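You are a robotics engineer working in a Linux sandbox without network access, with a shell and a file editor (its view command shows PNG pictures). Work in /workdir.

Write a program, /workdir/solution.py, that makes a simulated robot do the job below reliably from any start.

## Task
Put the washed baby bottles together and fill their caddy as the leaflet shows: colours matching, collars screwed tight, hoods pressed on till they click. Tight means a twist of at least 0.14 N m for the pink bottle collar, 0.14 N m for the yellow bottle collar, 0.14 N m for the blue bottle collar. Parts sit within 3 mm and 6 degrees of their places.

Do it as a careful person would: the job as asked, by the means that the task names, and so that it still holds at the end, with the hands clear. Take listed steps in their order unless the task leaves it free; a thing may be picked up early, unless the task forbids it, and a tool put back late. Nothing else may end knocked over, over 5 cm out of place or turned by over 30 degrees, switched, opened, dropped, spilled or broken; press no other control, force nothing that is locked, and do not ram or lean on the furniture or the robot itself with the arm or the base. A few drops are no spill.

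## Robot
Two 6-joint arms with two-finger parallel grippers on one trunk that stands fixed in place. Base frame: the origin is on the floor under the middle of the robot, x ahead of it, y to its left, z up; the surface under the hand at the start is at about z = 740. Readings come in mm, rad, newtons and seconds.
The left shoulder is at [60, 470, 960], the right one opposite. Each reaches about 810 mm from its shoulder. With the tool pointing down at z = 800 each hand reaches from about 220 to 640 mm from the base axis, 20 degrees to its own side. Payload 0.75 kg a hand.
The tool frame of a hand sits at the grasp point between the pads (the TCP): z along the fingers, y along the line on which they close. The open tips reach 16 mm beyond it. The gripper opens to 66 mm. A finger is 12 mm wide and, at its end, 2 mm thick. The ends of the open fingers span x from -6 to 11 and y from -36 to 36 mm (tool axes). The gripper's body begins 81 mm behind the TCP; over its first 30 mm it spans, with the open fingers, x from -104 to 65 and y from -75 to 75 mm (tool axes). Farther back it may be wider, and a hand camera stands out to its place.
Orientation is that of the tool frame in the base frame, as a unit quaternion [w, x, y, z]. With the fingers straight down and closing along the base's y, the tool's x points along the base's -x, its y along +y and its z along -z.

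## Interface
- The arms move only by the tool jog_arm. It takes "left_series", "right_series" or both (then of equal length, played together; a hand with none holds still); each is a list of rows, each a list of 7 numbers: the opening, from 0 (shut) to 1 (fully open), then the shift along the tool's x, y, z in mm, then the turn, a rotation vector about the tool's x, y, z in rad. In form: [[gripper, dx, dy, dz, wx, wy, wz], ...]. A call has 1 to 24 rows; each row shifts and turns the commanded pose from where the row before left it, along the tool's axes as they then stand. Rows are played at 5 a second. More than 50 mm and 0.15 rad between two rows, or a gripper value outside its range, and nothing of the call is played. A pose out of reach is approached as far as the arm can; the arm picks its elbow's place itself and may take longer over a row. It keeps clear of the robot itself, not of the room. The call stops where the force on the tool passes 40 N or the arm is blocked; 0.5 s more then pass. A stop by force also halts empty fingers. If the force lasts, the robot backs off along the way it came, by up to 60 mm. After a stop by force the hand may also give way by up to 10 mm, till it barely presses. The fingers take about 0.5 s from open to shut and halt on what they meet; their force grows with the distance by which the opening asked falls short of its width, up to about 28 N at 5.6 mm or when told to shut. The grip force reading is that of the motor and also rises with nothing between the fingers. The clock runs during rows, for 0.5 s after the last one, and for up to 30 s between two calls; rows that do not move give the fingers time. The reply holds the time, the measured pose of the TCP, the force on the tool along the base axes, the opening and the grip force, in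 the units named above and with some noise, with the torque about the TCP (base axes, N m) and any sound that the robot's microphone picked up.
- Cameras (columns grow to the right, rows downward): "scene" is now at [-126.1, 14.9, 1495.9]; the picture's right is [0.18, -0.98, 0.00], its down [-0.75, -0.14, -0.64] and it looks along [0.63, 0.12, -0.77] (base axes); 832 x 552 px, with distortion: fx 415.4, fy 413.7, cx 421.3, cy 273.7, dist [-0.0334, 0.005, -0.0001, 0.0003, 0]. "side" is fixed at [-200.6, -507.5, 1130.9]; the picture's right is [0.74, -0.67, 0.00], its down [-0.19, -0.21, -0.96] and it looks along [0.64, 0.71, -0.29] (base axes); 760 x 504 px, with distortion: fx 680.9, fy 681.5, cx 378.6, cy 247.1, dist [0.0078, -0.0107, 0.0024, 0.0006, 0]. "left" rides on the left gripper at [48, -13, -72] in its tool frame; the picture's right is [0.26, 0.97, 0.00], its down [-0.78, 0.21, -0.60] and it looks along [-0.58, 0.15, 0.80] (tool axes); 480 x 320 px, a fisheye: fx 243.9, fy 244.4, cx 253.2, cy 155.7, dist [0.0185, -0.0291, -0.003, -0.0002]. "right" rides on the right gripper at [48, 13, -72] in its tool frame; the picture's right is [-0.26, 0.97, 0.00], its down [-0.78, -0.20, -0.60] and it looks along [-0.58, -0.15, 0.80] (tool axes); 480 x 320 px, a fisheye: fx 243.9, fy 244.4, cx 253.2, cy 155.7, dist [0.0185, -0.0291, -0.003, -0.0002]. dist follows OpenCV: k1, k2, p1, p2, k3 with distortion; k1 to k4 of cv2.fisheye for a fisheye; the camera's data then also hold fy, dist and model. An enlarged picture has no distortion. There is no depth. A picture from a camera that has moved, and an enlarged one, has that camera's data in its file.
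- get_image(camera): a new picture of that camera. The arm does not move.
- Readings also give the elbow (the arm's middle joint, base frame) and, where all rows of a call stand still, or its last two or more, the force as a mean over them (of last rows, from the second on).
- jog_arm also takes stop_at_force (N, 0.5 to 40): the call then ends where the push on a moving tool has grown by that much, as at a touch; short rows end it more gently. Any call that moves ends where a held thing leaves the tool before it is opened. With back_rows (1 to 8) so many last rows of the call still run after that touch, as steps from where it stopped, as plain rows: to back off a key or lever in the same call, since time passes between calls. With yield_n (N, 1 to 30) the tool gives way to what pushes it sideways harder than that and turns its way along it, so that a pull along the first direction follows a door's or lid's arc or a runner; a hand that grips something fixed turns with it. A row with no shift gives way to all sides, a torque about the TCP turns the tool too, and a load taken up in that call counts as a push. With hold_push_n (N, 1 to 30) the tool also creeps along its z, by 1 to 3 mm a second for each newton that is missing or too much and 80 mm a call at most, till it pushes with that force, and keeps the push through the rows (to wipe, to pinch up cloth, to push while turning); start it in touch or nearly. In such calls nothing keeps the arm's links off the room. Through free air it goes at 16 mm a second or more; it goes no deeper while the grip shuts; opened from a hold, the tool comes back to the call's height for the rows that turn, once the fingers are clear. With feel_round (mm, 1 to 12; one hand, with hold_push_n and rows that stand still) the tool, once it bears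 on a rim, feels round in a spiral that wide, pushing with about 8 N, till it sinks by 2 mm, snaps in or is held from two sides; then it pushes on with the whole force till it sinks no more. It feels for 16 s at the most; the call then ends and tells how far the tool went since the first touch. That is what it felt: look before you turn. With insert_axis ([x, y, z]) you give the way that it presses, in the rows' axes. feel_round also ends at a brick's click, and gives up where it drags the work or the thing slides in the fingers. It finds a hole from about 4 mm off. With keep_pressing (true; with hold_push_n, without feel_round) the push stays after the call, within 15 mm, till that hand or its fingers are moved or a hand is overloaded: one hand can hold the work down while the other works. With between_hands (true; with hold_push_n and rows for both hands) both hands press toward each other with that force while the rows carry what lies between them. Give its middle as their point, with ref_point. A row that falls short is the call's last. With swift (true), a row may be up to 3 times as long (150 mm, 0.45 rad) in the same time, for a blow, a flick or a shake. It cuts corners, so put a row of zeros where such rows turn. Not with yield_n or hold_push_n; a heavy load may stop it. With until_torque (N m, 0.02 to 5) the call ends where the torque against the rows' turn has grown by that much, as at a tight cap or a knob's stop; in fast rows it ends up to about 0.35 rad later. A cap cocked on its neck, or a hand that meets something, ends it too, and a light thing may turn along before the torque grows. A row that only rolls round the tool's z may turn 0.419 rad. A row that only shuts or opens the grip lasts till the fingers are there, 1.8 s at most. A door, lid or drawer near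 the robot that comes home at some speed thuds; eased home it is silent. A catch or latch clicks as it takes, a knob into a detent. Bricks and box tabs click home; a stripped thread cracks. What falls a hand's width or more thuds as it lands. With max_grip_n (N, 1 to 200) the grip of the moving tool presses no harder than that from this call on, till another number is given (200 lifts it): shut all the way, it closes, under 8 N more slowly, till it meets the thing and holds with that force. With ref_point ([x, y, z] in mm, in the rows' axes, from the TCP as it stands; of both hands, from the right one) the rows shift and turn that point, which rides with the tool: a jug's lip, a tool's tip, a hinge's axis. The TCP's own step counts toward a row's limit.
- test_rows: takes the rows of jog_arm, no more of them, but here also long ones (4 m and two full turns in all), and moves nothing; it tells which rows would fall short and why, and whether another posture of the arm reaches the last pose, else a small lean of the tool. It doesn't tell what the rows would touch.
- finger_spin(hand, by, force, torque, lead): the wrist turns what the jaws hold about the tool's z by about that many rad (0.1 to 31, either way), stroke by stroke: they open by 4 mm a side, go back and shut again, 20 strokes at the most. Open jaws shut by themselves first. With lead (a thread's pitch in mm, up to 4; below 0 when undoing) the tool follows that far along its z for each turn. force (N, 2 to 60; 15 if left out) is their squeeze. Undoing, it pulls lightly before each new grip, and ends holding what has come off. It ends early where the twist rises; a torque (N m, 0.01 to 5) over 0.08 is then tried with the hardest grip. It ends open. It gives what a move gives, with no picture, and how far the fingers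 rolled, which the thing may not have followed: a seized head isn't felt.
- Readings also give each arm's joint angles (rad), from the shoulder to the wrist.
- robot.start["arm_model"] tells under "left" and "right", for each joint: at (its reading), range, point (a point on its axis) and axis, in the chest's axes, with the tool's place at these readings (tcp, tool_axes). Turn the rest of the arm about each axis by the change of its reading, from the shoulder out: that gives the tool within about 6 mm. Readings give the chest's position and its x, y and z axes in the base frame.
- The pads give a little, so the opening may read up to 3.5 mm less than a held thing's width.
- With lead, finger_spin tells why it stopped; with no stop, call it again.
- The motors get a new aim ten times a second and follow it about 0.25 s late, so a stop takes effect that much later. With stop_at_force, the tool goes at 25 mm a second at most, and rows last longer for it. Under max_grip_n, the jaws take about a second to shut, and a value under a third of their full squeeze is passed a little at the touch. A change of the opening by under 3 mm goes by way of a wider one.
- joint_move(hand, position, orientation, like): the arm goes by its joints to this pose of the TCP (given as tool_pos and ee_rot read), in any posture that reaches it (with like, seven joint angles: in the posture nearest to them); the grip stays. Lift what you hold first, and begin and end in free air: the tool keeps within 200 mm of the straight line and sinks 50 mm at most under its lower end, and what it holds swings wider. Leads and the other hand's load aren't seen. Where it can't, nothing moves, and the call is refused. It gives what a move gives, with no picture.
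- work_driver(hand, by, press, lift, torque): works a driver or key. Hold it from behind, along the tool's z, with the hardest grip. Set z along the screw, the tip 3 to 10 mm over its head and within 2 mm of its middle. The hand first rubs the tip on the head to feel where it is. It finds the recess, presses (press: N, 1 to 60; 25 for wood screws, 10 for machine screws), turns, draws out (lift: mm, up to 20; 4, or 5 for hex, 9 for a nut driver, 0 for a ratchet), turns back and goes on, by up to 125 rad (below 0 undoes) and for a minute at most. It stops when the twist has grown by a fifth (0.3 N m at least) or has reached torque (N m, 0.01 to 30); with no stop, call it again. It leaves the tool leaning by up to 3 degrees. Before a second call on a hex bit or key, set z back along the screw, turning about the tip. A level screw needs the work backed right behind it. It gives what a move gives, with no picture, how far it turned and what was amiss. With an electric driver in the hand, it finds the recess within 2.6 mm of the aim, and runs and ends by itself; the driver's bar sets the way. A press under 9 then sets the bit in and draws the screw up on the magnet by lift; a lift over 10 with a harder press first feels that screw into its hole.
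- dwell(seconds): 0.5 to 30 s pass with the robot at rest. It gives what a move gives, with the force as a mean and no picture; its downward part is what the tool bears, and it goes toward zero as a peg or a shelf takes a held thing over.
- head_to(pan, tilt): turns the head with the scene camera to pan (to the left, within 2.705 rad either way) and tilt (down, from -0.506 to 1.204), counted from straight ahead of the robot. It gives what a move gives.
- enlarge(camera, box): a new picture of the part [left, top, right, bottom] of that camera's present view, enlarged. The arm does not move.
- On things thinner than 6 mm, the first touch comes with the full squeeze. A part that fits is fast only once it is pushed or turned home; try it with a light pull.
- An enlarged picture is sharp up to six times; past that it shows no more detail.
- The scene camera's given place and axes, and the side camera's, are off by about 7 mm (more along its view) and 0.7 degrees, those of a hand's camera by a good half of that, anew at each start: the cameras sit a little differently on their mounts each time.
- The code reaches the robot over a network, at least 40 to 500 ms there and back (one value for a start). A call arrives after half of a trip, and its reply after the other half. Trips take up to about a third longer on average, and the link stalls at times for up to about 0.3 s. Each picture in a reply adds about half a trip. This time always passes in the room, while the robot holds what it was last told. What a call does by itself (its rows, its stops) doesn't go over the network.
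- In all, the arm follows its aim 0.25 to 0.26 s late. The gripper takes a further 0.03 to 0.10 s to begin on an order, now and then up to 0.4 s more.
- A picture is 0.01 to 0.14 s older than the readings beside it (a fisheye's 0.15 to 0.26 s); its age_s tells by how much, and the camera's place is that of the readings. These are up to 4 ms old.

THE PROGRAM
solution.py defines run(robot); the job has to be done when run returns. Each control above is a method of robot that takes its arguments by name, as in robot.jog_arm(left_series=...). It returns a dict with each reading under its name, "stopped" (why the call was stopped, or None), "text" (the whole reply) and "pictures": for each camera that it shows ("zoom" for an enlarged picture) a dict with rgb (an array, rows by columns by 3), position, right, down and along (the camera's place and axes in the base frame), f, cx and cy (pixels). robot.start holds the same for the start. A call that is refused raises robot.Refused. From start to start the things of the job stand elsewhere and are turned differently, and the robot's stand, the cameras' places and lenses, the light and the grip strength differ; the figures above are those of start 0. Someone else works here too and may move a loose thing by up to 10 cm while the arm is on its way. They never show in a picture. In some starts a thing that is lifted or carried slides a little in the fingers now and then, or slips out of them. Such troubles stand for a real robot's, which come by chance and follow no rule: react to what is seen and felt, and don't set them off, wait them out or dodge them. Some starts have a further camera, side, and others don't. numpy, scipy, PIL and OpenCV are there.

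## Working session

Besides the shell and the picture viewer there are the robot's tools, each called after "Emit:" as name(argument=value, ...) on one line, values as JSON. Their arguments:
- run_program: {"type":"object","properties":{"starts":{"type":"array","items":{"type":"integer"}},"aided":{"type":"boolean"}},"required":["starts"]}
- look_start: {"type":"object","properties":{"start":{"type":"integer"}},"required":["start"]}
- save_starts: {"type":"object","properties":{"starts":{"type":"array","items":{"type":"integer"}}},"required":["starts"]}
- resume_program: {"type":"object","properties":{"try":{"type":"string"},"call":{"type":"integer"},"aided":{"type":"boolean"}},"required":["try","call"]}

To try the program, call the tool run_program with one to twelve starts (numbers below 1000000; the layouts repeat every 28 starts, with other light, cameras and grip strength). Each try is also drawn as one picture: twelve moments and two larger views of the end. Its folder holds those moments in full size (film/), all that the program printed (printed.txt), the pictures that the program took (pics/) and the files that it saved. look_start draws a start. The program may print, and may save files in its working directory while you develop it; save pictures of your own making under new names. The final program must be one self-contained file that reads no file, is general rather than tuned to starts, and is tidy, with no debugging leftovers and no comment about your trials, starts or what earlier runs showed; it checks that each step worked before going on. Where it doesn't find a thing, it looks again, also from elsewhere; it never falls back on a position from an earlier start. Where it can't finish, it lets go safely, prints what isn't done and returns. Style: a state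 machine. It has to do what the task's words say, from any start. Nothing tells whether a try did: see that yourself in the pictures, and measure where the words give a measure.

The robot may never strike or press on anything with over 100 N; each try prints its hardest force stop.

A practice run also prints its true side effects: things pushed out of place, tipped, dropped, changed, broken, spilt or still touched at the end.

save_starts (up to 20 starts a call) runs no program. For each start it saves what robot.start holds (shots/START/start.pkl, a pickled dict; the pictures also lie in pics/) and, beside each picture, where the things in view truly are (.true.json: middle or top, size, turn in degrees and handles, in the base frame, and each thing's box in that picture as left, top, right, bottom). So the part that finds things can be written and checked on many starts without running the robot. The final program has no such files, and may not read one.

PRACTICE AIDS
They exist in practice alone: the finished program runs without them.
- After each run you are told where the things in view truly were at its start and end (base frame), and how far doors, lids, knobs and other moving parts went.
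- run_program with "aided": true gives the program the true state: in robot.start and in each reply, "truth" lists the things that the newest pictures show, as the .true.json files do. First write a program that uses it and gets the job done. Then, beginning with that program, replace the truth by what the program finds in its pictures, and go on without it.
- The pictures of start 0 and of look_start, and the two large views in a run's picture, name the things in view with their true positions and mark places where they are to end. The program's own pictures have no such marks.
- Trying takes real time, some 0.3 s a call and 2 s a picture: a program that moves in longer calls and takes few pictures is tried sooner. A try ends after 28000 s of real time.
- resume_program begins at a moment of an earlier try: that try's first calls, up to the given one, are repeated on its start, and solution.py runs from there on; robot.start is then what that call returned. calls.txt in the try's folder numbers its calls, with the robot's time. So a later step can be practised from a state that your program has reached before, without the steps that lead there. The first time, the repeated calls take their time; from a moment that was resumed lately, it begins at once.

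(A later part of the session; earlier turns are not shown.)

View /workdir/tmp/a.png

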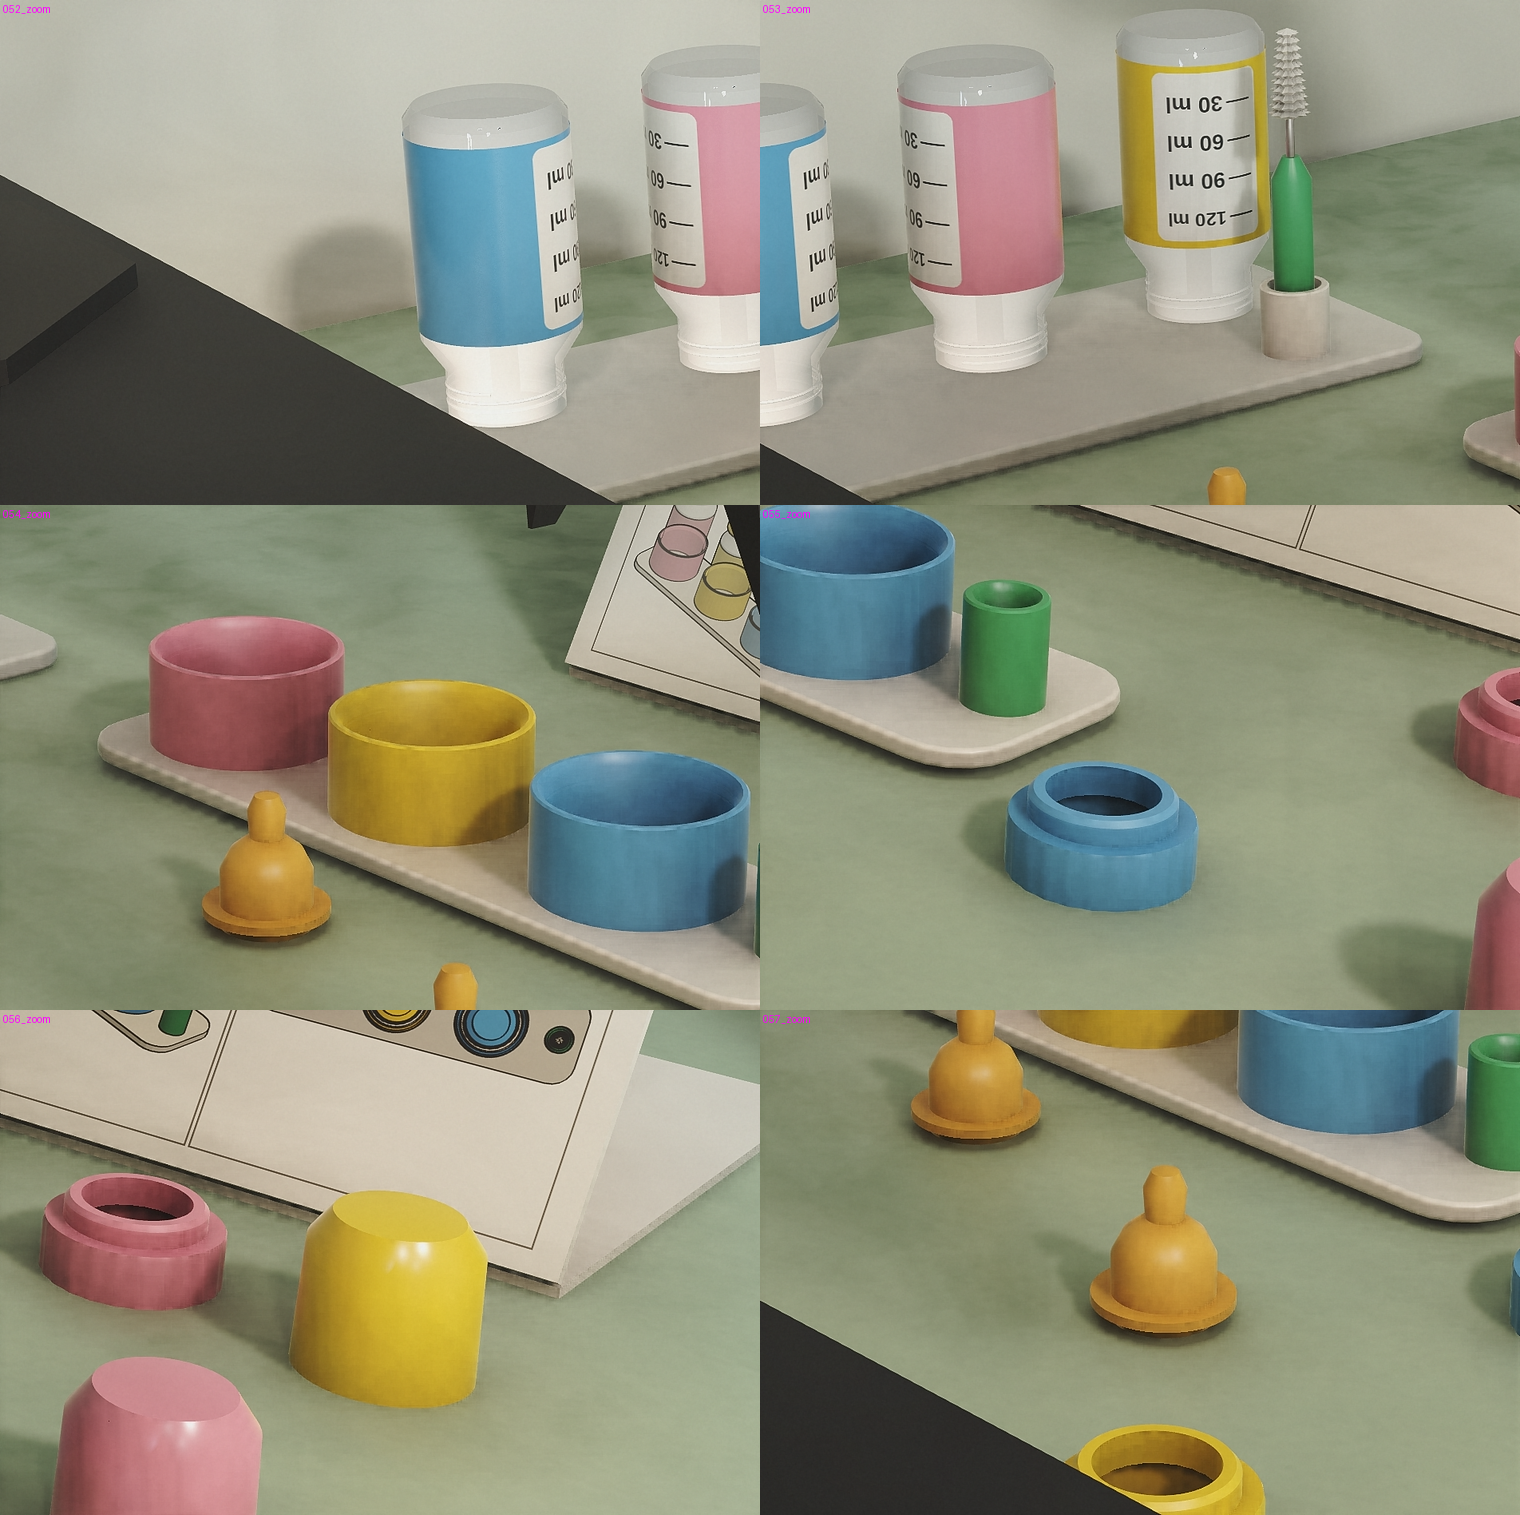

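View /workdir/tmp/b.png

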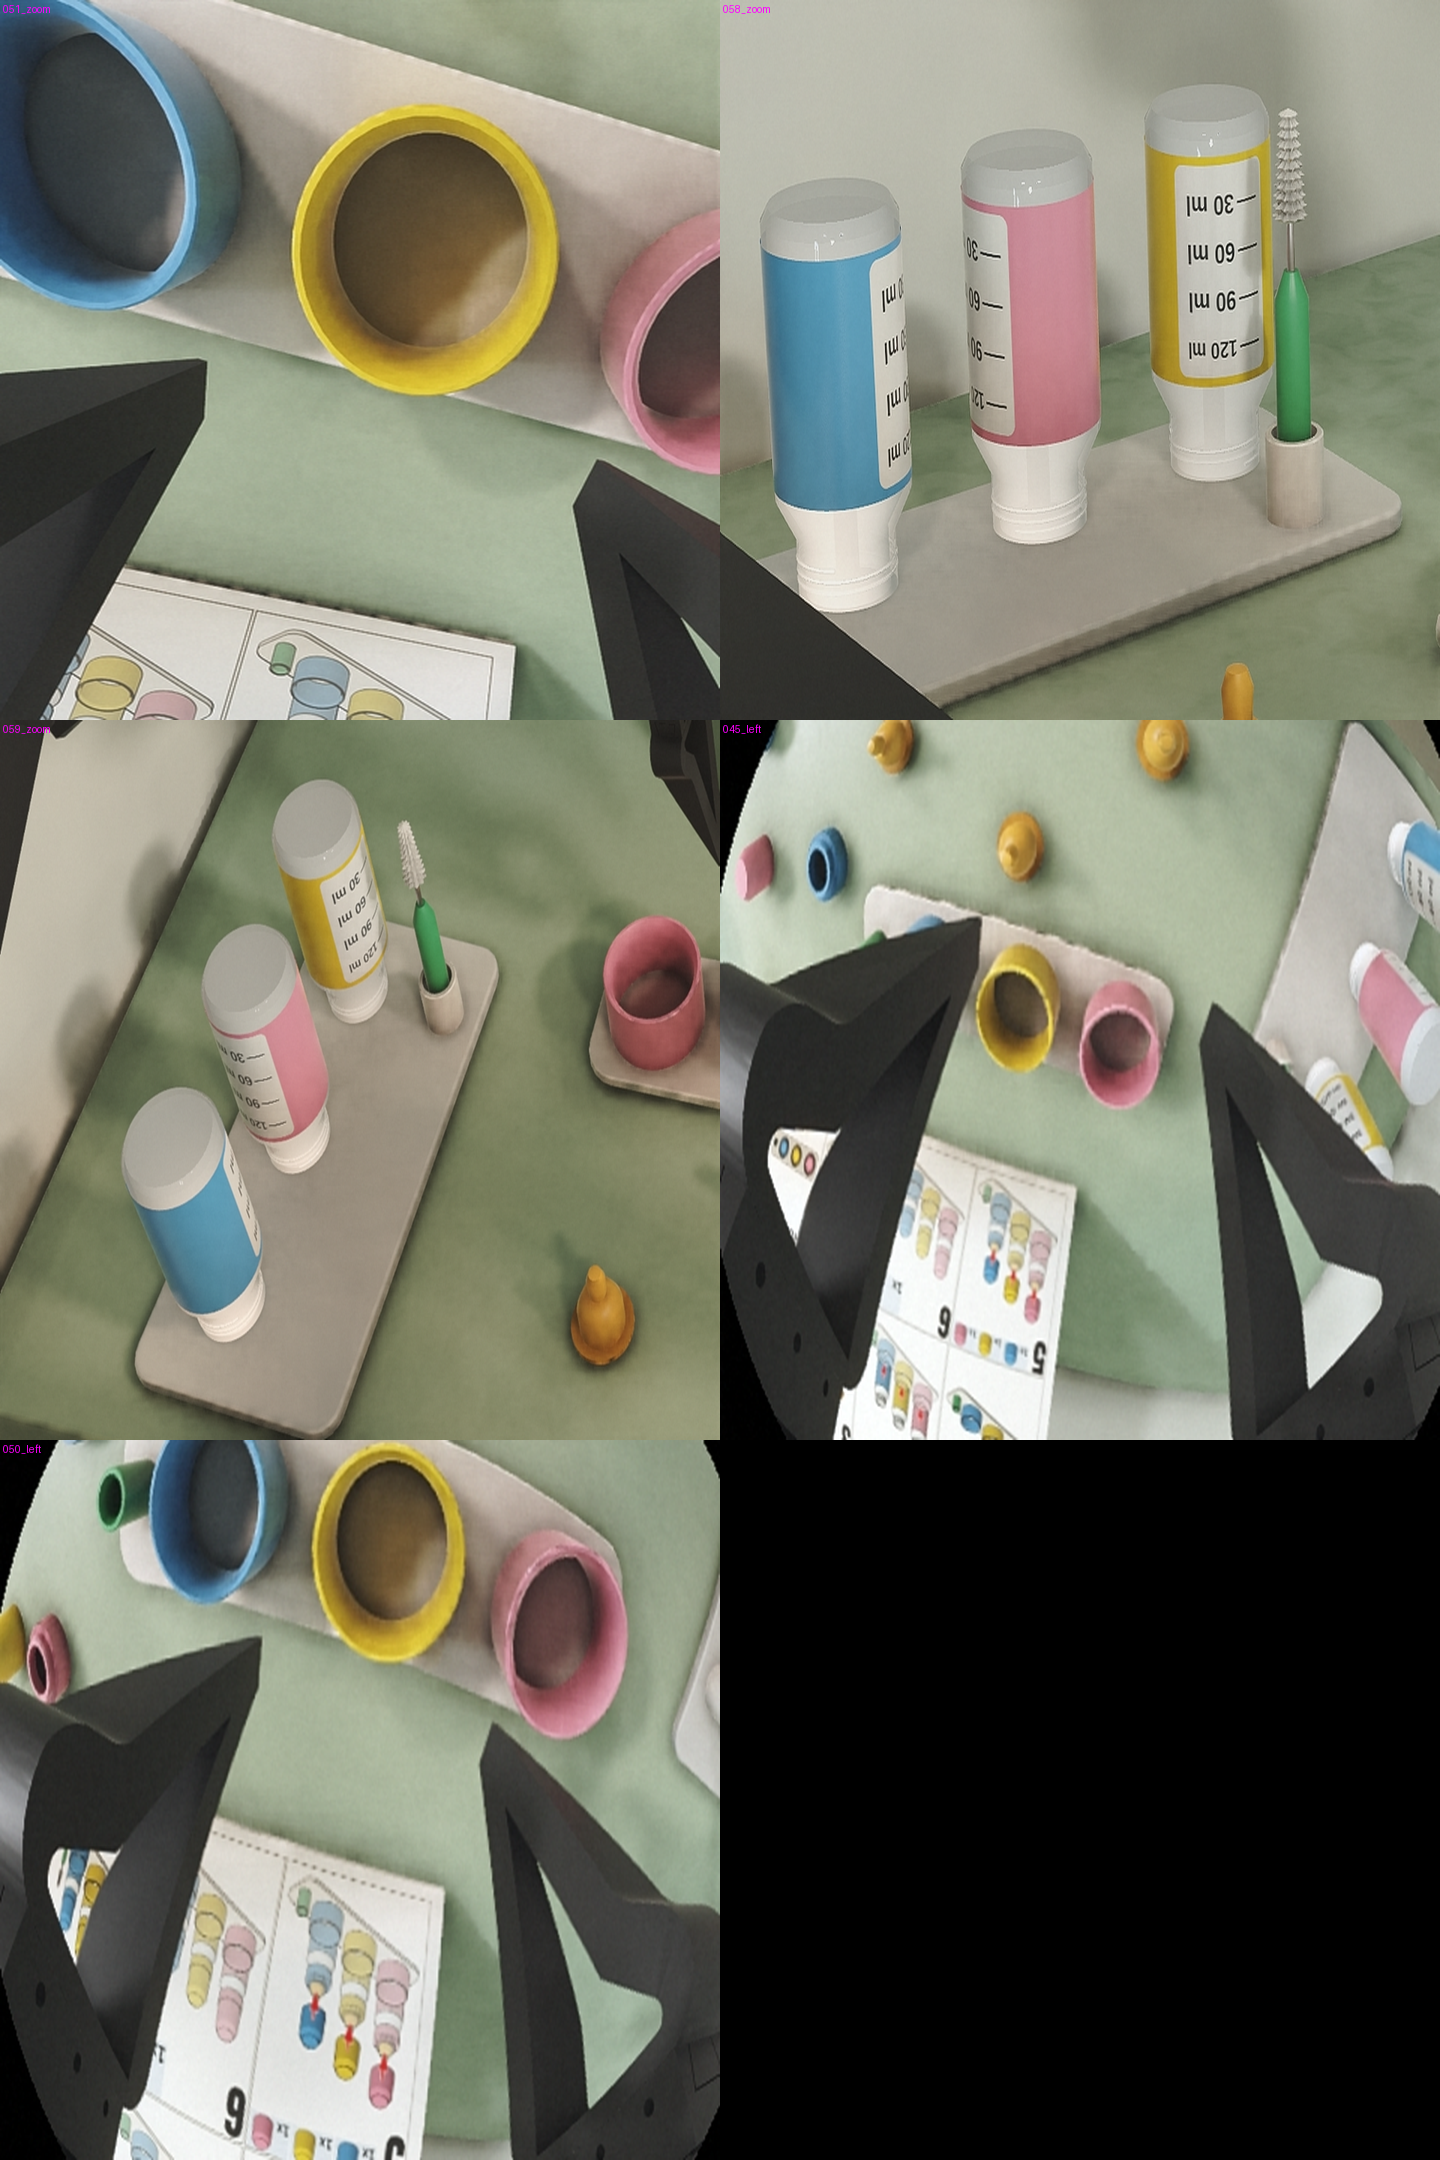

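```bash
cd /workdir; cat > tmp/grid.py <<'E'
import sys, numpy as np
from PIL import Image, ImageDraw
# usage: grid.py out ncols width files...
out,nc,w=sys.argv[1],int(sys.argv[2]),int(sys.argv[3]); fs=sys.argv[4:]
ims=[Image.open(f).convert('RGB') for f in fs]
h=int(w*2/3)
nr=(len(ims)+nc-1)//nc
G=Image.new('RGB',(nc*w,nr*h))
for i,(im,f) in enumerate(zip(ims,fs)):
    s=min(w/im.size[0],h/im.size[1])
    im=im.resize((int(im.size[0]*s),int(im.size[1]*s)),Image.LANCZOS); ImageDraw.Draw(im).text((3,3),f.split('/')[-1][:-4],fill=(255,0,255))
    G.paste(im,((i%nc)*w,(i//nc)*h))
G.save(out)
E
cat runs/004_start0/pics/052_zoom.json; echo; cat runs/004_start0/pics/051_zoom.json; python3 -c "
from PIL import Image
import glob
for f in sorted(glob.glob('runs/004_start0/pics/*zoom.png')): print(f,Image.open(f).size)
import pickle
for i in range(28):
    s=pickle.load(open(f'shots/{i}/start.pkl','rb'))
    if i%3==0:
      for c in ('scene','left'):
        p=s['pictures'][c]; print(i,c,p['rgb'].shape,p['f'],p['fy'],p['cx'],p['cy'],p['dist'],p['model'],p['position'])
"
```

```text
{"position": [-200.6, -507.5, 1130.9], "right": [0.7428, -0.6695, 0.0], "down": [-0.1921, -0.2132, -0.9579], "along": [0.6413, 0.7116, -0.287], "f": 3432.7, "cx": 1406.2, "cy": 238.4, "age_s": 0.048}
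{"position": [468.8, 188.5, 925.6], "right": [-0.2557, 0.9667, 0.0107], "down": [0.7842, 0.2009, 0.587], "along": [0.5654, 0.1585, -0.8095], "f": 393.2, "cx": 272.2, "cy": 356.5, "age_s": 0.19}runs/004_start0/pics/051_zoom.png (480, 480)
runs/004_start0/pics/052_zoom.png (760, 505)
runs/004_start0/pics/053_zoom.png (760, 505)
runs/004_start0/pics/054_zoom.png (760, 505)
runs/004_start0/pics/055_zoom.png (760, 505)
runs/004_start0/pics/056_zoom.png (760, 505)
runs/004_start0/pics/057_zoom.png (760, 505)
runs/004_start0/pics/058_zoom.png (760, 505)
runs/004_start0/pics/059_zoom.png (832, 550)
0 scene (552, 832, 3) 415.4 413.7 421.3 273.7 [-0.0334  0.005  -0.0001  0.0003  0.    ] radial [-126.1   14.9 1495.9]
0 left (320, 480, 3) 243.9 244.4 253.2 155.7 [ 0.0185 -0.0291 -0.003  -0.0002] fisheye [ 308.6  442.8 1077. ]
3 scene (552, 832, 3) 448.6 446.7 421.3 273.7 [-0.0334  0.005  -0.0001  0.0003  0.    ] radial [-130.6   15.  1490.2]
3 left (320, 480, 3) 243.9 244.4 253.2 155.7 [ 0.0185 -0.0291 -0.003  -0.0002] fisheye [ 254.6  355.3 1135.3]
6 scene (552, 832, 3) 340.0 338.6 421.3 273.7 [-0.0334  0.005  -0.0001  0.0003  0.    ] radial [-128.3   17.1 1493.6]
6 left (320, 480, 3) 243.9 244.4 253.2 155.7 [ 0.0185 -0.0291 -0.003  -0.0002] fisheye [ 315.1  445.2 1095.3]
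9 scene (552, 832, 3) 347.6 346.1 421.3 273.7 [-0.0334  0.005  -0.0001  0.0003  0.    ] radial [-138.8   38.8 1491. ]
9 left (320, 480, 3) 243.9 244.4 253.2 155.7 [ 0.0185 -0.0291 -0.003  -0.0002] fisheye [ 293.6  391.2 1153.4]
12 scene (552, 832, 3) 437.8 436.0 421.3 273.7 [-0.0334  0.005  -0.0001  0.0003  0.    ] radial [-124.    21.7 1501.2]
12 left (320, 480, 3) 243.9 244.4 253.2 155.7 [ 0.0185 -0.0291 -0.003  -0.0002] fisheye [ 365.9  344.5 1083.3]
15 scene (552, 832, 3) 426.4 424.6 421.3 273.7 [-0.0334  0.005  -0.0001  0.0003  0.    ] radial [-136.    16.9 1484.7]
15 left (320, 480, 3) 243.9 244.4 253.2 155.7 [ 0.0185 -0.0291 -0.003  -0.0002] fisheye [ 287.7  296.4 1093. ]
18 scene (552, 832, 3) 342.8 341.3 421.3 273.7 [-0.0334  0.005  -0.0001  0.0003  0.    ] radial [-139.1   26.1 1484.5]
18 left (320, 480, 3) 243.9 244.4 253.2 155.7 [ 0.0185 -0.0291 -0.003  -0.0002] fisheye [ 312.7  390.  1079.1]
21 scene (552, 832, 3) 443.5 441.6 421.3 273.7 [-0.0334  0.005  -0.0001  0.0003  0.    ] radial [-137.8   34.7 1489.8]
21 left (320, 480, 3) 243.9 244.4 253.2 155.7 [ 0.0185 -0.0291 -0.003  -0.0002] fisheye [ 352.8  405.4 1153.3]
24 scene (552, 832, 3) 453.2 451.4 421.3 273.7 [-0.0334  0.005  -0.0001  0.0003  0.    ] radial [-139.4   27.7 1484.9]
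24 left (320, 480, 3) 243.9 244.4 253.2 155.7 [ 0.0185 -0.0291 -0.003  -0.0002] fisheye [ 374.3  400.7 1108.6]
27 scene (552, 832, 3) 349.6 348.2 421.3 273.7 [-0.0334  0.005  -0.0001  0.0003  0.    ] radial [-130.6    6.7 1488.8]
27 left (320, 480, 3) 243.9 244.4 253.2 155.7 [ 0.0185 -0.0291 -0.003  -0.0002] fisheye [ 285.8  384.8 1083.2]
```

```bash
mkdir -p /workdir/src /workdir/dev; cd /workdir; cat > dev/shapefit.py <<'E'
"""Measure the profiles of the parts from enlarged pictures."""
import json, numpy as np, cv2
from PIL import Image
from scipy.spatial.transform import Rotation as Rot
from scipy.optimize import least_squares
np.set_printoptions(suppress=True, precision=2, linewidth=160)
class View:
    def __init__(s,f):
        d=json.load(open(f+'.json')); s.rgb=np.array(Image.open(f+'.png').convert('RGB'))
        s.pos=np.array(d['position']); s.R=Rot.from_matrix(np.column_stack([d['right'],d['down'],d['along']])).as_matrix()
        s.f=np.array([d['f'],d.get('fy',d['f'])]); s.c=np.array([d['cx'],d['cy']])
    def proj(s,P):
        Q=(P-s.pos)@s.R; return Q[:,:2]/Q[:,2:]*s.f+s.c
def hits(prof,P,D,tmin,tmax):
    r0,z0=prof[:-1,0],prof[:-1,1]; dr,dz=np.diff(prof[:,0]),np.diff(prof[:,1])
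    dz=np.where(np.abs(dz)<1e-3,1e-3,dz); k=dr/dz
    a0=r0+k*(P[:,2:]-z0); a1=k*D[:,2:]
    A=(D[:,:2]**2).sum(1)[:,None]-a1**2; B=(P[:,:2]*D[:,:2]).sum(1)[:,None]-a0*a1; C=(P[:,:2]**2).sum(1)[:,None]-a0**2
    disc=B*B-A*C; sq=np.sqrt(np.maximum(disc,0)); out=np.zeros(len(P),bool)
    for sg in (-1,1):
        t=(-B+sg*sq)/A; u=(P[:,2:]+t*D[:,2:]-z0)/dz
        out|=((disc>0)&(t>tmin)&(t<tmax)&(u>=0)&(u<=1)).any(1)
    return out
def pts(prof,u,ph):
    i=np.arange(len(prof)); r=np.interp(u,i,prof[:,0]); z=np.interp(u,i,prof[:,1])
    return np.column_stack([r*np.cos(ph),r*np.sin(ph),z])
def contour(prof,eye,step=1.5):
    d=np.diff(prof,axis=0); L=np.linalg.norm(d,axis=1); n=np.column_stack([d[:,1],-d[:,0]])/L[:,None]
    rho=np.hypot(*eye[:2]); pe=np.arctan2(eye[1],eye[0]); U=[];PH=[];T=[];N=[]
    for k in range(len(d)):
        if n[k,0]<0.05: continue
        c=(n[k,0]*prof[k,0]+n[k,1]*(prof[k,1]-eye[2]))/(n[k,0]*rho)
        if abs(c)>=1: continue
        m=max(1,int(L[k]/step))
        for sg in (-1,1):
            ph=pe+sg*np.arccos(c)
            for j in range(m):
                U.append(k+(j+.5)/m);PH.append(ph);T.append([d[k,0]*np.cos(ph),d[k,0]*np.sin(ph),d[k,1]]);N.append([n[k,0]*np.cos(ph),n[k,0]*np.sin(ph),n[k,1]])
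    for k in range(1,len(prof)-1):
        m=max(8,int(2*np.pi*prof[k,0]/step/1.5))
        for ph in np.arange(m)*2*np.pi/m:
            f=[n[j,0]*(rho*np.cos(ph-pe)-prof[k,0])+n[j,1]*(eye[2]-prof[k,1])>0 for j in (k-1,k)]
            if not any(f) or (all(f) and n[k-1]@n[k]>0.8): continue
            nn=n[k-1]+n[k]
            U.append(k);PH.append(ph);T.append([-np.sin(ph),np.cos(ph),0]);N.append([nn[0]*np.cos(ph),nn[0]*np.sin(ph),nn[1]])
    U,PH,T,N=map(np.array,(U,PH,T,N)); P=pts(prof,U,PH)+0.05*N; D=eye-P; D/=np.linalg.norm(D,axis=1)[:,None]
    v=~hits(prof,P,D,0.0,1e4)
    return U[v],PH[v],T[v]/np.linalg.norm(T[v],axis=1)[:,None]
def search(v,p,n,w):
    s=np.arange(-w-1,w+1.01,.5); t=np.column_stack([-n[:,1],n[:,0]]); im=v.rgb.astype(np.float32); acc=0
    for o in (-1,0,1):
        q=(p+o*t)[:,None]+s[None,:,None]*n[:,None]
        acc=acc+cv2.remap(im,q[...,0].astype(np.float32),q[...,1].astype(np.float32),cv2.INTER_LINEAR,borderMode=cv2.BORDER_REPLICATE)/3
    g=np.linalg.norm(acc[:,4:]-acc[:,:-4],axis=2); s=s[2:-2]
    i=(g*np.exp(-.5*(s/w)**2)).argmax(1); H,W=im.shape[:2]
    ok=(g[np.arange(len(g)),i]>5)&(p[:,0]>2)&(p[:,0]<W-3)&(p[:,1]>2)&(p[:,1]<H-3)
    return s[i],ok
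def fit(name,mk,x0,sig,obs,ws=(14,10,7,5,4,3,3,2,2)):
    x0=np.array(x0,float); x=np.r_[x0,np.zeros(2*len(obs))]; m=len(x0)
    def world(x,j,u,ph):
        v,c,fl=obs[j][:3]; P=pts(np.array(mk(*x[:m]),float),u,ph)*[1,fl,fl]
        return P+c+v.R[:,:2]@x[m+2*j:m+2*j+2]
    for j,o in enumerate(obs):
        v,c,fl,px=o; p=v.proj(np.array([c]))[0]; x[m+2*j:m+2*j+2]=(np.array(px)-p)/v.f*((c-v.pos)@v.R[:,2])
    for it,w in enumerate(ws):
        S=[]
        for j,(v,c,fl,_) in enumerate(obs):
            u,ph,T=contour(np.array(mk(*x[:m]),float),(v.pos-c)*[1,fl,fl])
            P=world(x,j,u,ph); p=v.proj(P); t=v.proj(P+0.1*T*[1,fl,fl])-p; t/=np.linalg.norm(t,axis=1)[:,None]; n=np.column_stack([t[:,1],-t[:,0]])
            d,ok=search(v,p,n,w); S.append((u[ok],ph[ok],n[ok],(p+d[:,None]*n)[ok]))
        def res(x): return np.concatenate([((obs[j][0].proj(world(x,j,u,ph))-q)*n).sum(1) for j,(u,ph,n,q) in enumerate(S)]+[(x[:m]-x0)/np.array(sig)*(30 if it<2 else 1)])
        x=least_squares(res,x,loss='cauchy',f_scale=max(w/4,.7)).x
    print(name,x[:m],'off',x[m:],'med',np.median(np.abs(res(x))))
    outs=[]
    for j,(u,ph,n,q) in enumerate(S):
        v=obs[j][0]; p=v.proj(world(x,j,u,ph)); lo=np.maximum(p.min(0)-10,0).astype(int); hi=(p.max(0)+10).astype(int)
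        crop=v.rgb[lo[1]:hi[1],lo[0]:hi[0]]; k=400/crop.shape[0]; im=cv2.resize(crop,None,fx=k,fy=k,interpolation=cv2.INTER_CUBIC)
        for a in (p-lo+.5)*k-.5: cv2.circle(im,(int(round(a[0])),int(round(a[1]))),1,(255,0,0),-1)
        outs.append(im)
    return outs
if __name__=='__main__':
    V={i:View(f'runs/004_start0/pics/0{i}_zoom') for i in range(51,60)}
    A=np.array; o=[]
    o+=fit('collar',lambda R,h1,r2,h2,c,ri:[(0,0),(R,0),(R,h1),(r2,h1),(r2,h2-c),(r2-c,h2),(ri,h2),(ri,h2-6)],[24,15,19.5,21.5,1.5,15.5],[1,2,2,1,1,2],[(V[55],A([448,-22,740.]),1,(340,375))])
    o+=fit('hood',lambda R,r1,h1,r2,h2:[(0,0),(R,0),(r1,h1),(r2,h2),(0,h2)],[22.5,22,34,16,44],[1,2,3,3,1],[(V[56],A([583,-138,740.]),1,(383,360))])
    o+=fit('teat',lambda R,h0,h1,r1,h2,r2,h3,r3,h4,r4,h5,r5,h6:[(0,0),(13,0),(13,h0),(R,h0),(R,h1),(r1,h1),(r1,h2),(r2,h3),(r3,h4),(r4,h5),(r5,h6),(0,h6)],[18.5,4,6.5,13.5,18,11,23,4.5,27,5.2,35,3.5,39],[1,.1,1,2,3,2,3,2,3,2,2,1,1],[(V[57],A([368,57,740.]),1,(403,308)),(V[54],A([412,178,740.]),1,(267,415))])
    o+=fit('cup',lambda R,h,ro,ri,c:[(0,8),(R,8),(R,h),(ro,h),(ri,h-c),(ri,8)],[32,40,30.5,27,5],[2,1,2,2,2],[(V[54],A([495,195,740.]),1,(432,330)),(V[54],A([495,275,740.]),1,(246,256)),(V[54],A([495,115,740.]),1,(636,410))])
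    o+=fit('tube',lambda R,h,ro,ri,c:[(0,8),(R,8),(R,h),(ro,h),(ri,h-c),(ri,8)],[12,38,10,8,3],[2,2,2,2,2],[(V[55],A([495,55,740.]),1,(242,222))])
    o+=fit('bottle',lambda r0,c,R,h1,rn,h2,h:[(0,0),(r0,0),(R,c),(R,h1),(rn,h2),(rn,h),(0,h)],[22,5,26,76,18,88,105],[2,2,1,3,2,3,1],[(V[53],A([389,485,853.]),-1,(213,58)),(V[52],A([304,489,853.]),-1,(484,100))])
    rows=[np.hstack(o[:4]),np.hstack(o[4:7]),np.hstack(o[7:])]; W=max(r.shape[1] for r in rows)
    Image.fromarray(np.vstack([np.pad(r,((0,0),(0,W-r.shape[1]),(0,0))) for r in rows])).save('tmp/a.png')
E
python3 dev/shapefit.py
```

```text
collar [23.6  15.24 18.93 21.73  1.43 14.6 ] off [-5.23  0.7 ] med 0.014563063491809412
hood [22.49 21.5  33.65 16.01 41.95] off [-4.66  0.73] med 0.0645269971343299
teat [18.63  2.53  5.1  13.46 15.66 10.21 21.98  5.15 25.69  5.49 33.82  3.64 38.15] off [-4.6  -0.65 -5.   -1.6 ] med 0.020107150681167283
cup [30.49 39.73 30.29 27.13  5.  ] off [-6.21 -0.97 -9.85 -2.58 -2.37  0.83] med 0.4919525380732739
tube [11.92 39.08  9.55  8.    3.  ] off [-1.13  0.68] med 0.42585436022377804
bottle [ 23.21   4.25  26.24  77.97  19.07  89.36 105.26] off [-6.76 -1.71 -6.65 -1.52] med 0.4392732307919832
```

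View /workdir/tmp/a.png

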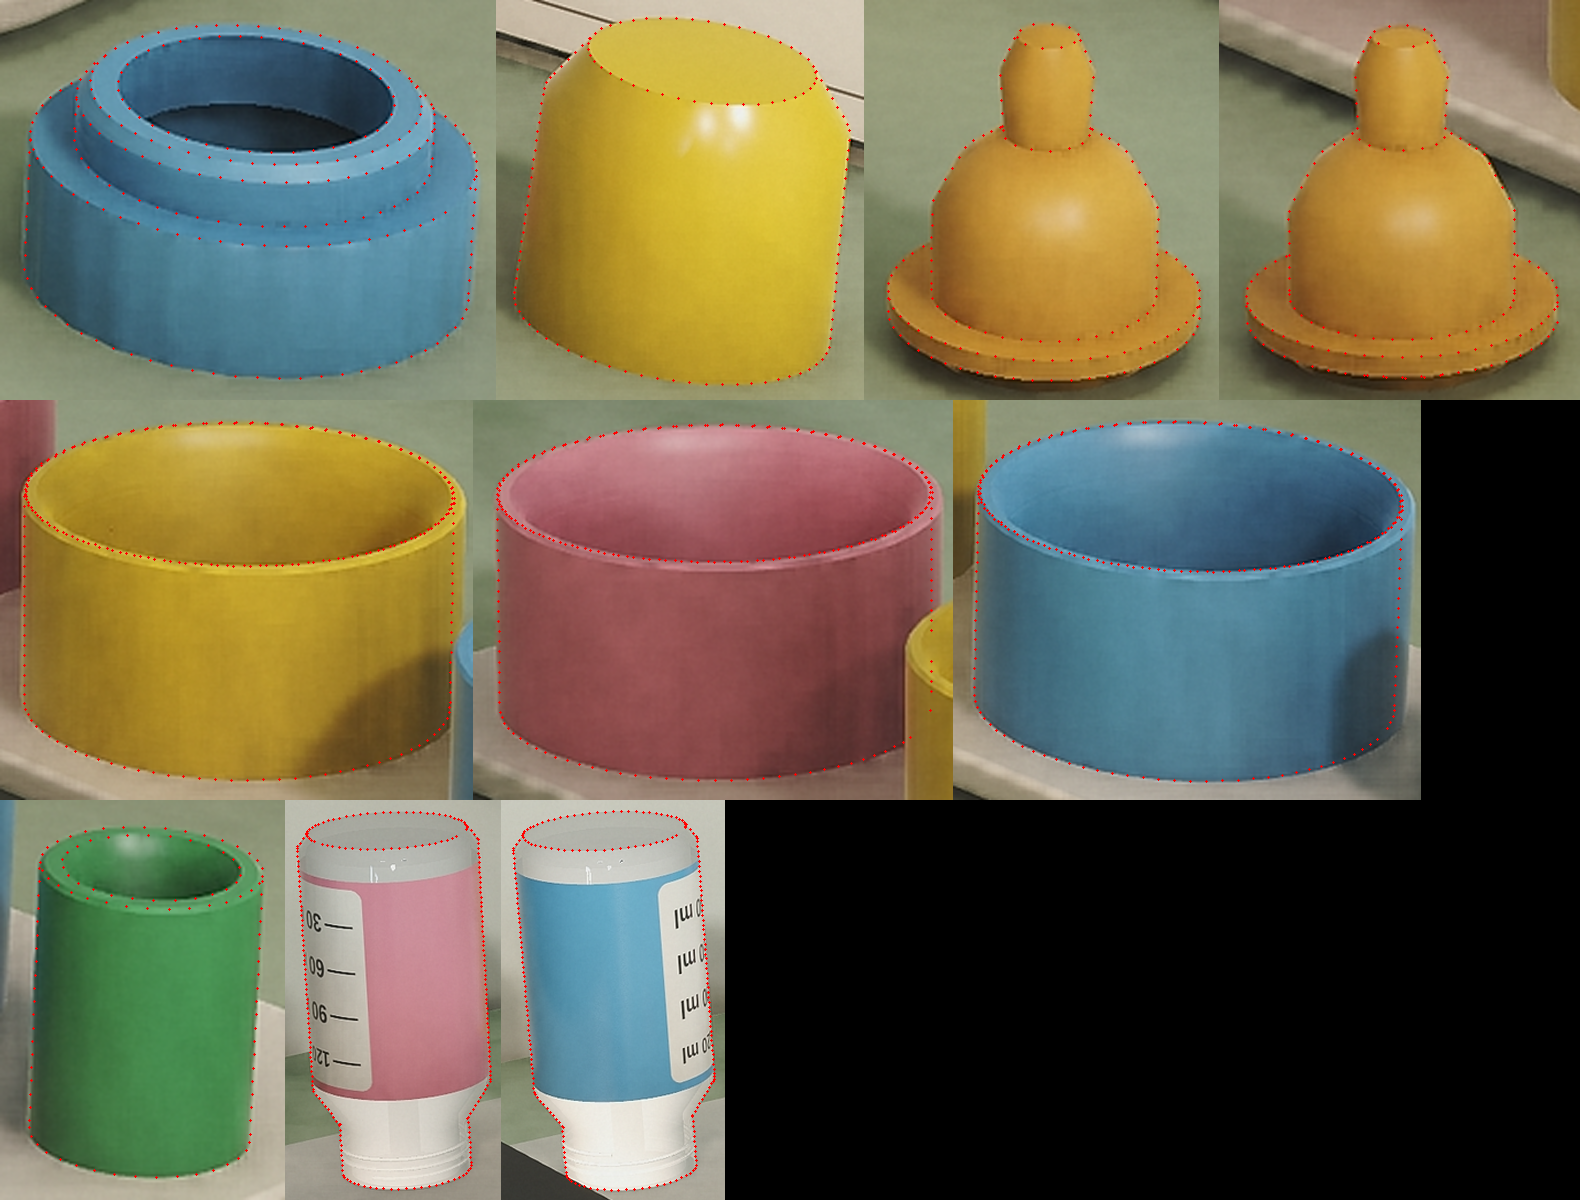

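```bash
cd /workdir; cat > dev/colours.py <<'E'
import json,pickle,numpy as np,cv2
import matplotlib
E
python3 -c "import matplotlib; print(matplotlib.__version__)"; cat > dev/colours.py <<'E'
import json,pickle,numpy as np,cv2
from collections import defaultdict
np.set_printoptions(suppress=True, precision=2, linewidth=160)
S=defaultdict(list)
for i in range(28):
    s=pickle.load(open(f'shots/{i}/start.pkl','rb'))
    for c in ('scene','left','right'):
        im=s['pictures'][c]['rgb']; hsv=cv2.cvtColor(im.astype(np.float32)/255,cv2.COLOR_RGB2HSV)
        for t in json.load(open(f'shots/{i}/pics/000_{c}.true.json'))['things']:
            if 'box' not in t: continue
            l,tp,r,b=t['box']; p=hsv[max(tp,0):b,max(l,0):r].reshape(-1,3); n=t['name']
            if len(p)<100: continue
            H=(p[:,0]+60)%360-60
            rng={'pink':(-60,10),'yellow':(25,70),'blue':(170,240),'bottle teat':(15,60),'teat brush':(100,170)}
            for k,(a,bb) in rng.items():
                if n.startswith(k):
                    m=(H>a)&(H<bb)&(p[:,1]>(.45 if k in('yellow','bottle teat','teat brush') else .15))&(p[:,2]>.3)
                    if m.sum()>30: S[(n,c!='scene')].append([np.median(H[m]),np.median(p[m,1]),np.median(p[m,2]),np.percentile(H[m],10),np.percentile(H[m],90)])
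            if n=='bottle teat':
                m=(H>60)&(H<170)&(p[:,1]<.45)
                if m.sum()>30: S[('table',c!='scene')].append([np.median(H[m]),np.median(p[m,1]),np.median(p[m,2]),np.percentile(H[m],10),np.percentile(H[m],90)])
for k in sorted(S):
    v=np.array(S[k]); print(k,len(v),'H',np.percentile(v[:,0],[0,50,100]),'S',np.percentile(v[:,1],[0,50,100]),'V',np.percentile(v[:,2],[0,50,100]),'H10/90',np.round([v[:,3].min(),v[:,4].max()]))
E
python3 dev/colours.py; python3 tmp/grid.py tmp/a.png 4 400 shots/{1,3,4,5,8,10,12,15,17,20,23,26}/pics/000_right.png
```

```text
('blue baby bottle', False) 28 H [189.23 196.   200.69] S [0.23 0.47 0.55] V [0.55 0.73 0.86] H10/90 [184. 202.]
('blue baby bottle', True) 20 H [181.62 197.2  199.02] S [0.18 0.35 0.49] V [0.71 0.83 0.95] H10/90 [176. 201.]
('blue bottle collar', False) 28 H [189.09 197.73 202.21] S [0.25 0.44 0.51] V [0.48 0.65 0.84] H10/90 [173. 205.]
('blue bottle collar', True) 51 H [188.18 198.99 201.88] S [0.31 0.43 0.51] V [0.39 0.6  0.84] H10/90 [179. 204.]
('blue bottle hood', False) 28 H [191.54 196.62 200.73] S [0.28 0.43 0.49] V [0.62 0.76 0.96] H10/90 [180. 203.]
('blue bottle hood', True) 38 H [186.32 196.4  200.66] S [0.29 0.42 0.54] V [0.45 0.67 0.91] H10/90 [180. 203.]
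('bottle teat', False) 84 H [37.28 42.   46.34] S [0.57 0.64 0.69] V [0.63 0.77 0.88] H10/90 [33. 49.]
('bottle teat', True) 155 H [32.14 41.83 50.73] S [0.49 0.64 0.77] V [0.45 0.73 0.97] H10/90 [29. 54.]
('pink baby bottle', False) 27 H [-17.34  -3.08   8.57] S [0.23 0.27 0.35] V [0.72 0.84 1.  ] H10/90 [-21.  10.]
('pink baby bottle', True) 24 H [-21.7   -5.7    8.78] S [0.16 0.21 0.34] V [0.79 0.89 1.  ] H10/90 [-23.  10.]
('pink bottle collar', False) 20 H [-17.33  -1.56   7.27] S [0.27 0.34 0.48] V [0.55 0.63 0.97] H10/90 [-21.   9.]
('pink bottle collar', True) 46 H [-18.37  -2.29   7.94] S [0.27 0.34 0.52] V [0.47 0.68 0.87] H10/90 [-25.   9.]
('pink bottle hood', False) 28 H [-16.07  -5.42   4.17] S [0.22 0.28 0.38] V [0.66 0.85 0.99] H10/90 [-20.   9.]
('pink bottle hood', True) 44 H [-22.33  -0.63   8.72] S [0.2  0.32 0.43] V [0.41 0.67 1.  ] H10/90 [-27.  10.]
('table', False) 70 H [63.43 76.91 92.73] S [0.16 0.23 0.32] V [0.48 0.63 0.71] H10/90 [ 61. 117.]
('table', True) 147 H [ 61.33  80.69 125.22] S [0.08 0.18 0.28] V [0.27 0.7  0.92] H10/90 [ 61. 133.]
('teat brush', False) 11 H [108.   133.78 140.26] S [0.46 0.48 0.5 ] V [0.45 0.6  0.69] H10/90 [103. 142.]
('teat brush', True) 24 H [106.38 133.77 142.83] S [0.46 0.48 0.51] V [0.46 0.62 0.75] H10/90 [102. 146.]
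('yellow baby bottle', False) 26 H [42.76 47.87 53.68] S [0.54 0.67 0.73] V [0.55 0.7  0.84] H10/90 [41. 55.]
('yellow baby bottle', True) 28 H [41.96 48.83 54.62] S [0.51 0.65 0.73] V [0.63 0.76 0.94] H10/90 [39. 56.]
('yellow bottle collar', False) 28 H [45.37 50.01 54.89] S [0.64 0.68 0.72] V [0.61 0.74 0.81] H10/90 [41. 58.]
('yellow bottle collar', True) 44 H [40.34 50.7  58.83] S [0.57 0.66 0.74] V [0.45 0.73 0.95] H10/90 [35. 61.]
('yellow bottle hood', False) 25 H [47.01 51.93 56.18] S [0.63 0.68 0.71] V [0.61 0.87 0.99] H10/90 [42. 60.]
('yellow bottle hood', True) 42 H [37.88 51.19 58.39] S [0.55 0.68 0.75] V [0.53 0.79 0.98] H10/90 [32. 61.]Traceback (most recent call last):
  File "<string>", line 1, in <module>
    import matplotlib; print(matplotlib.__version__)
    ^^^^^^^^^^^^^^^^^
ModuleNotFoundError: No module named 'matplotlib'
```

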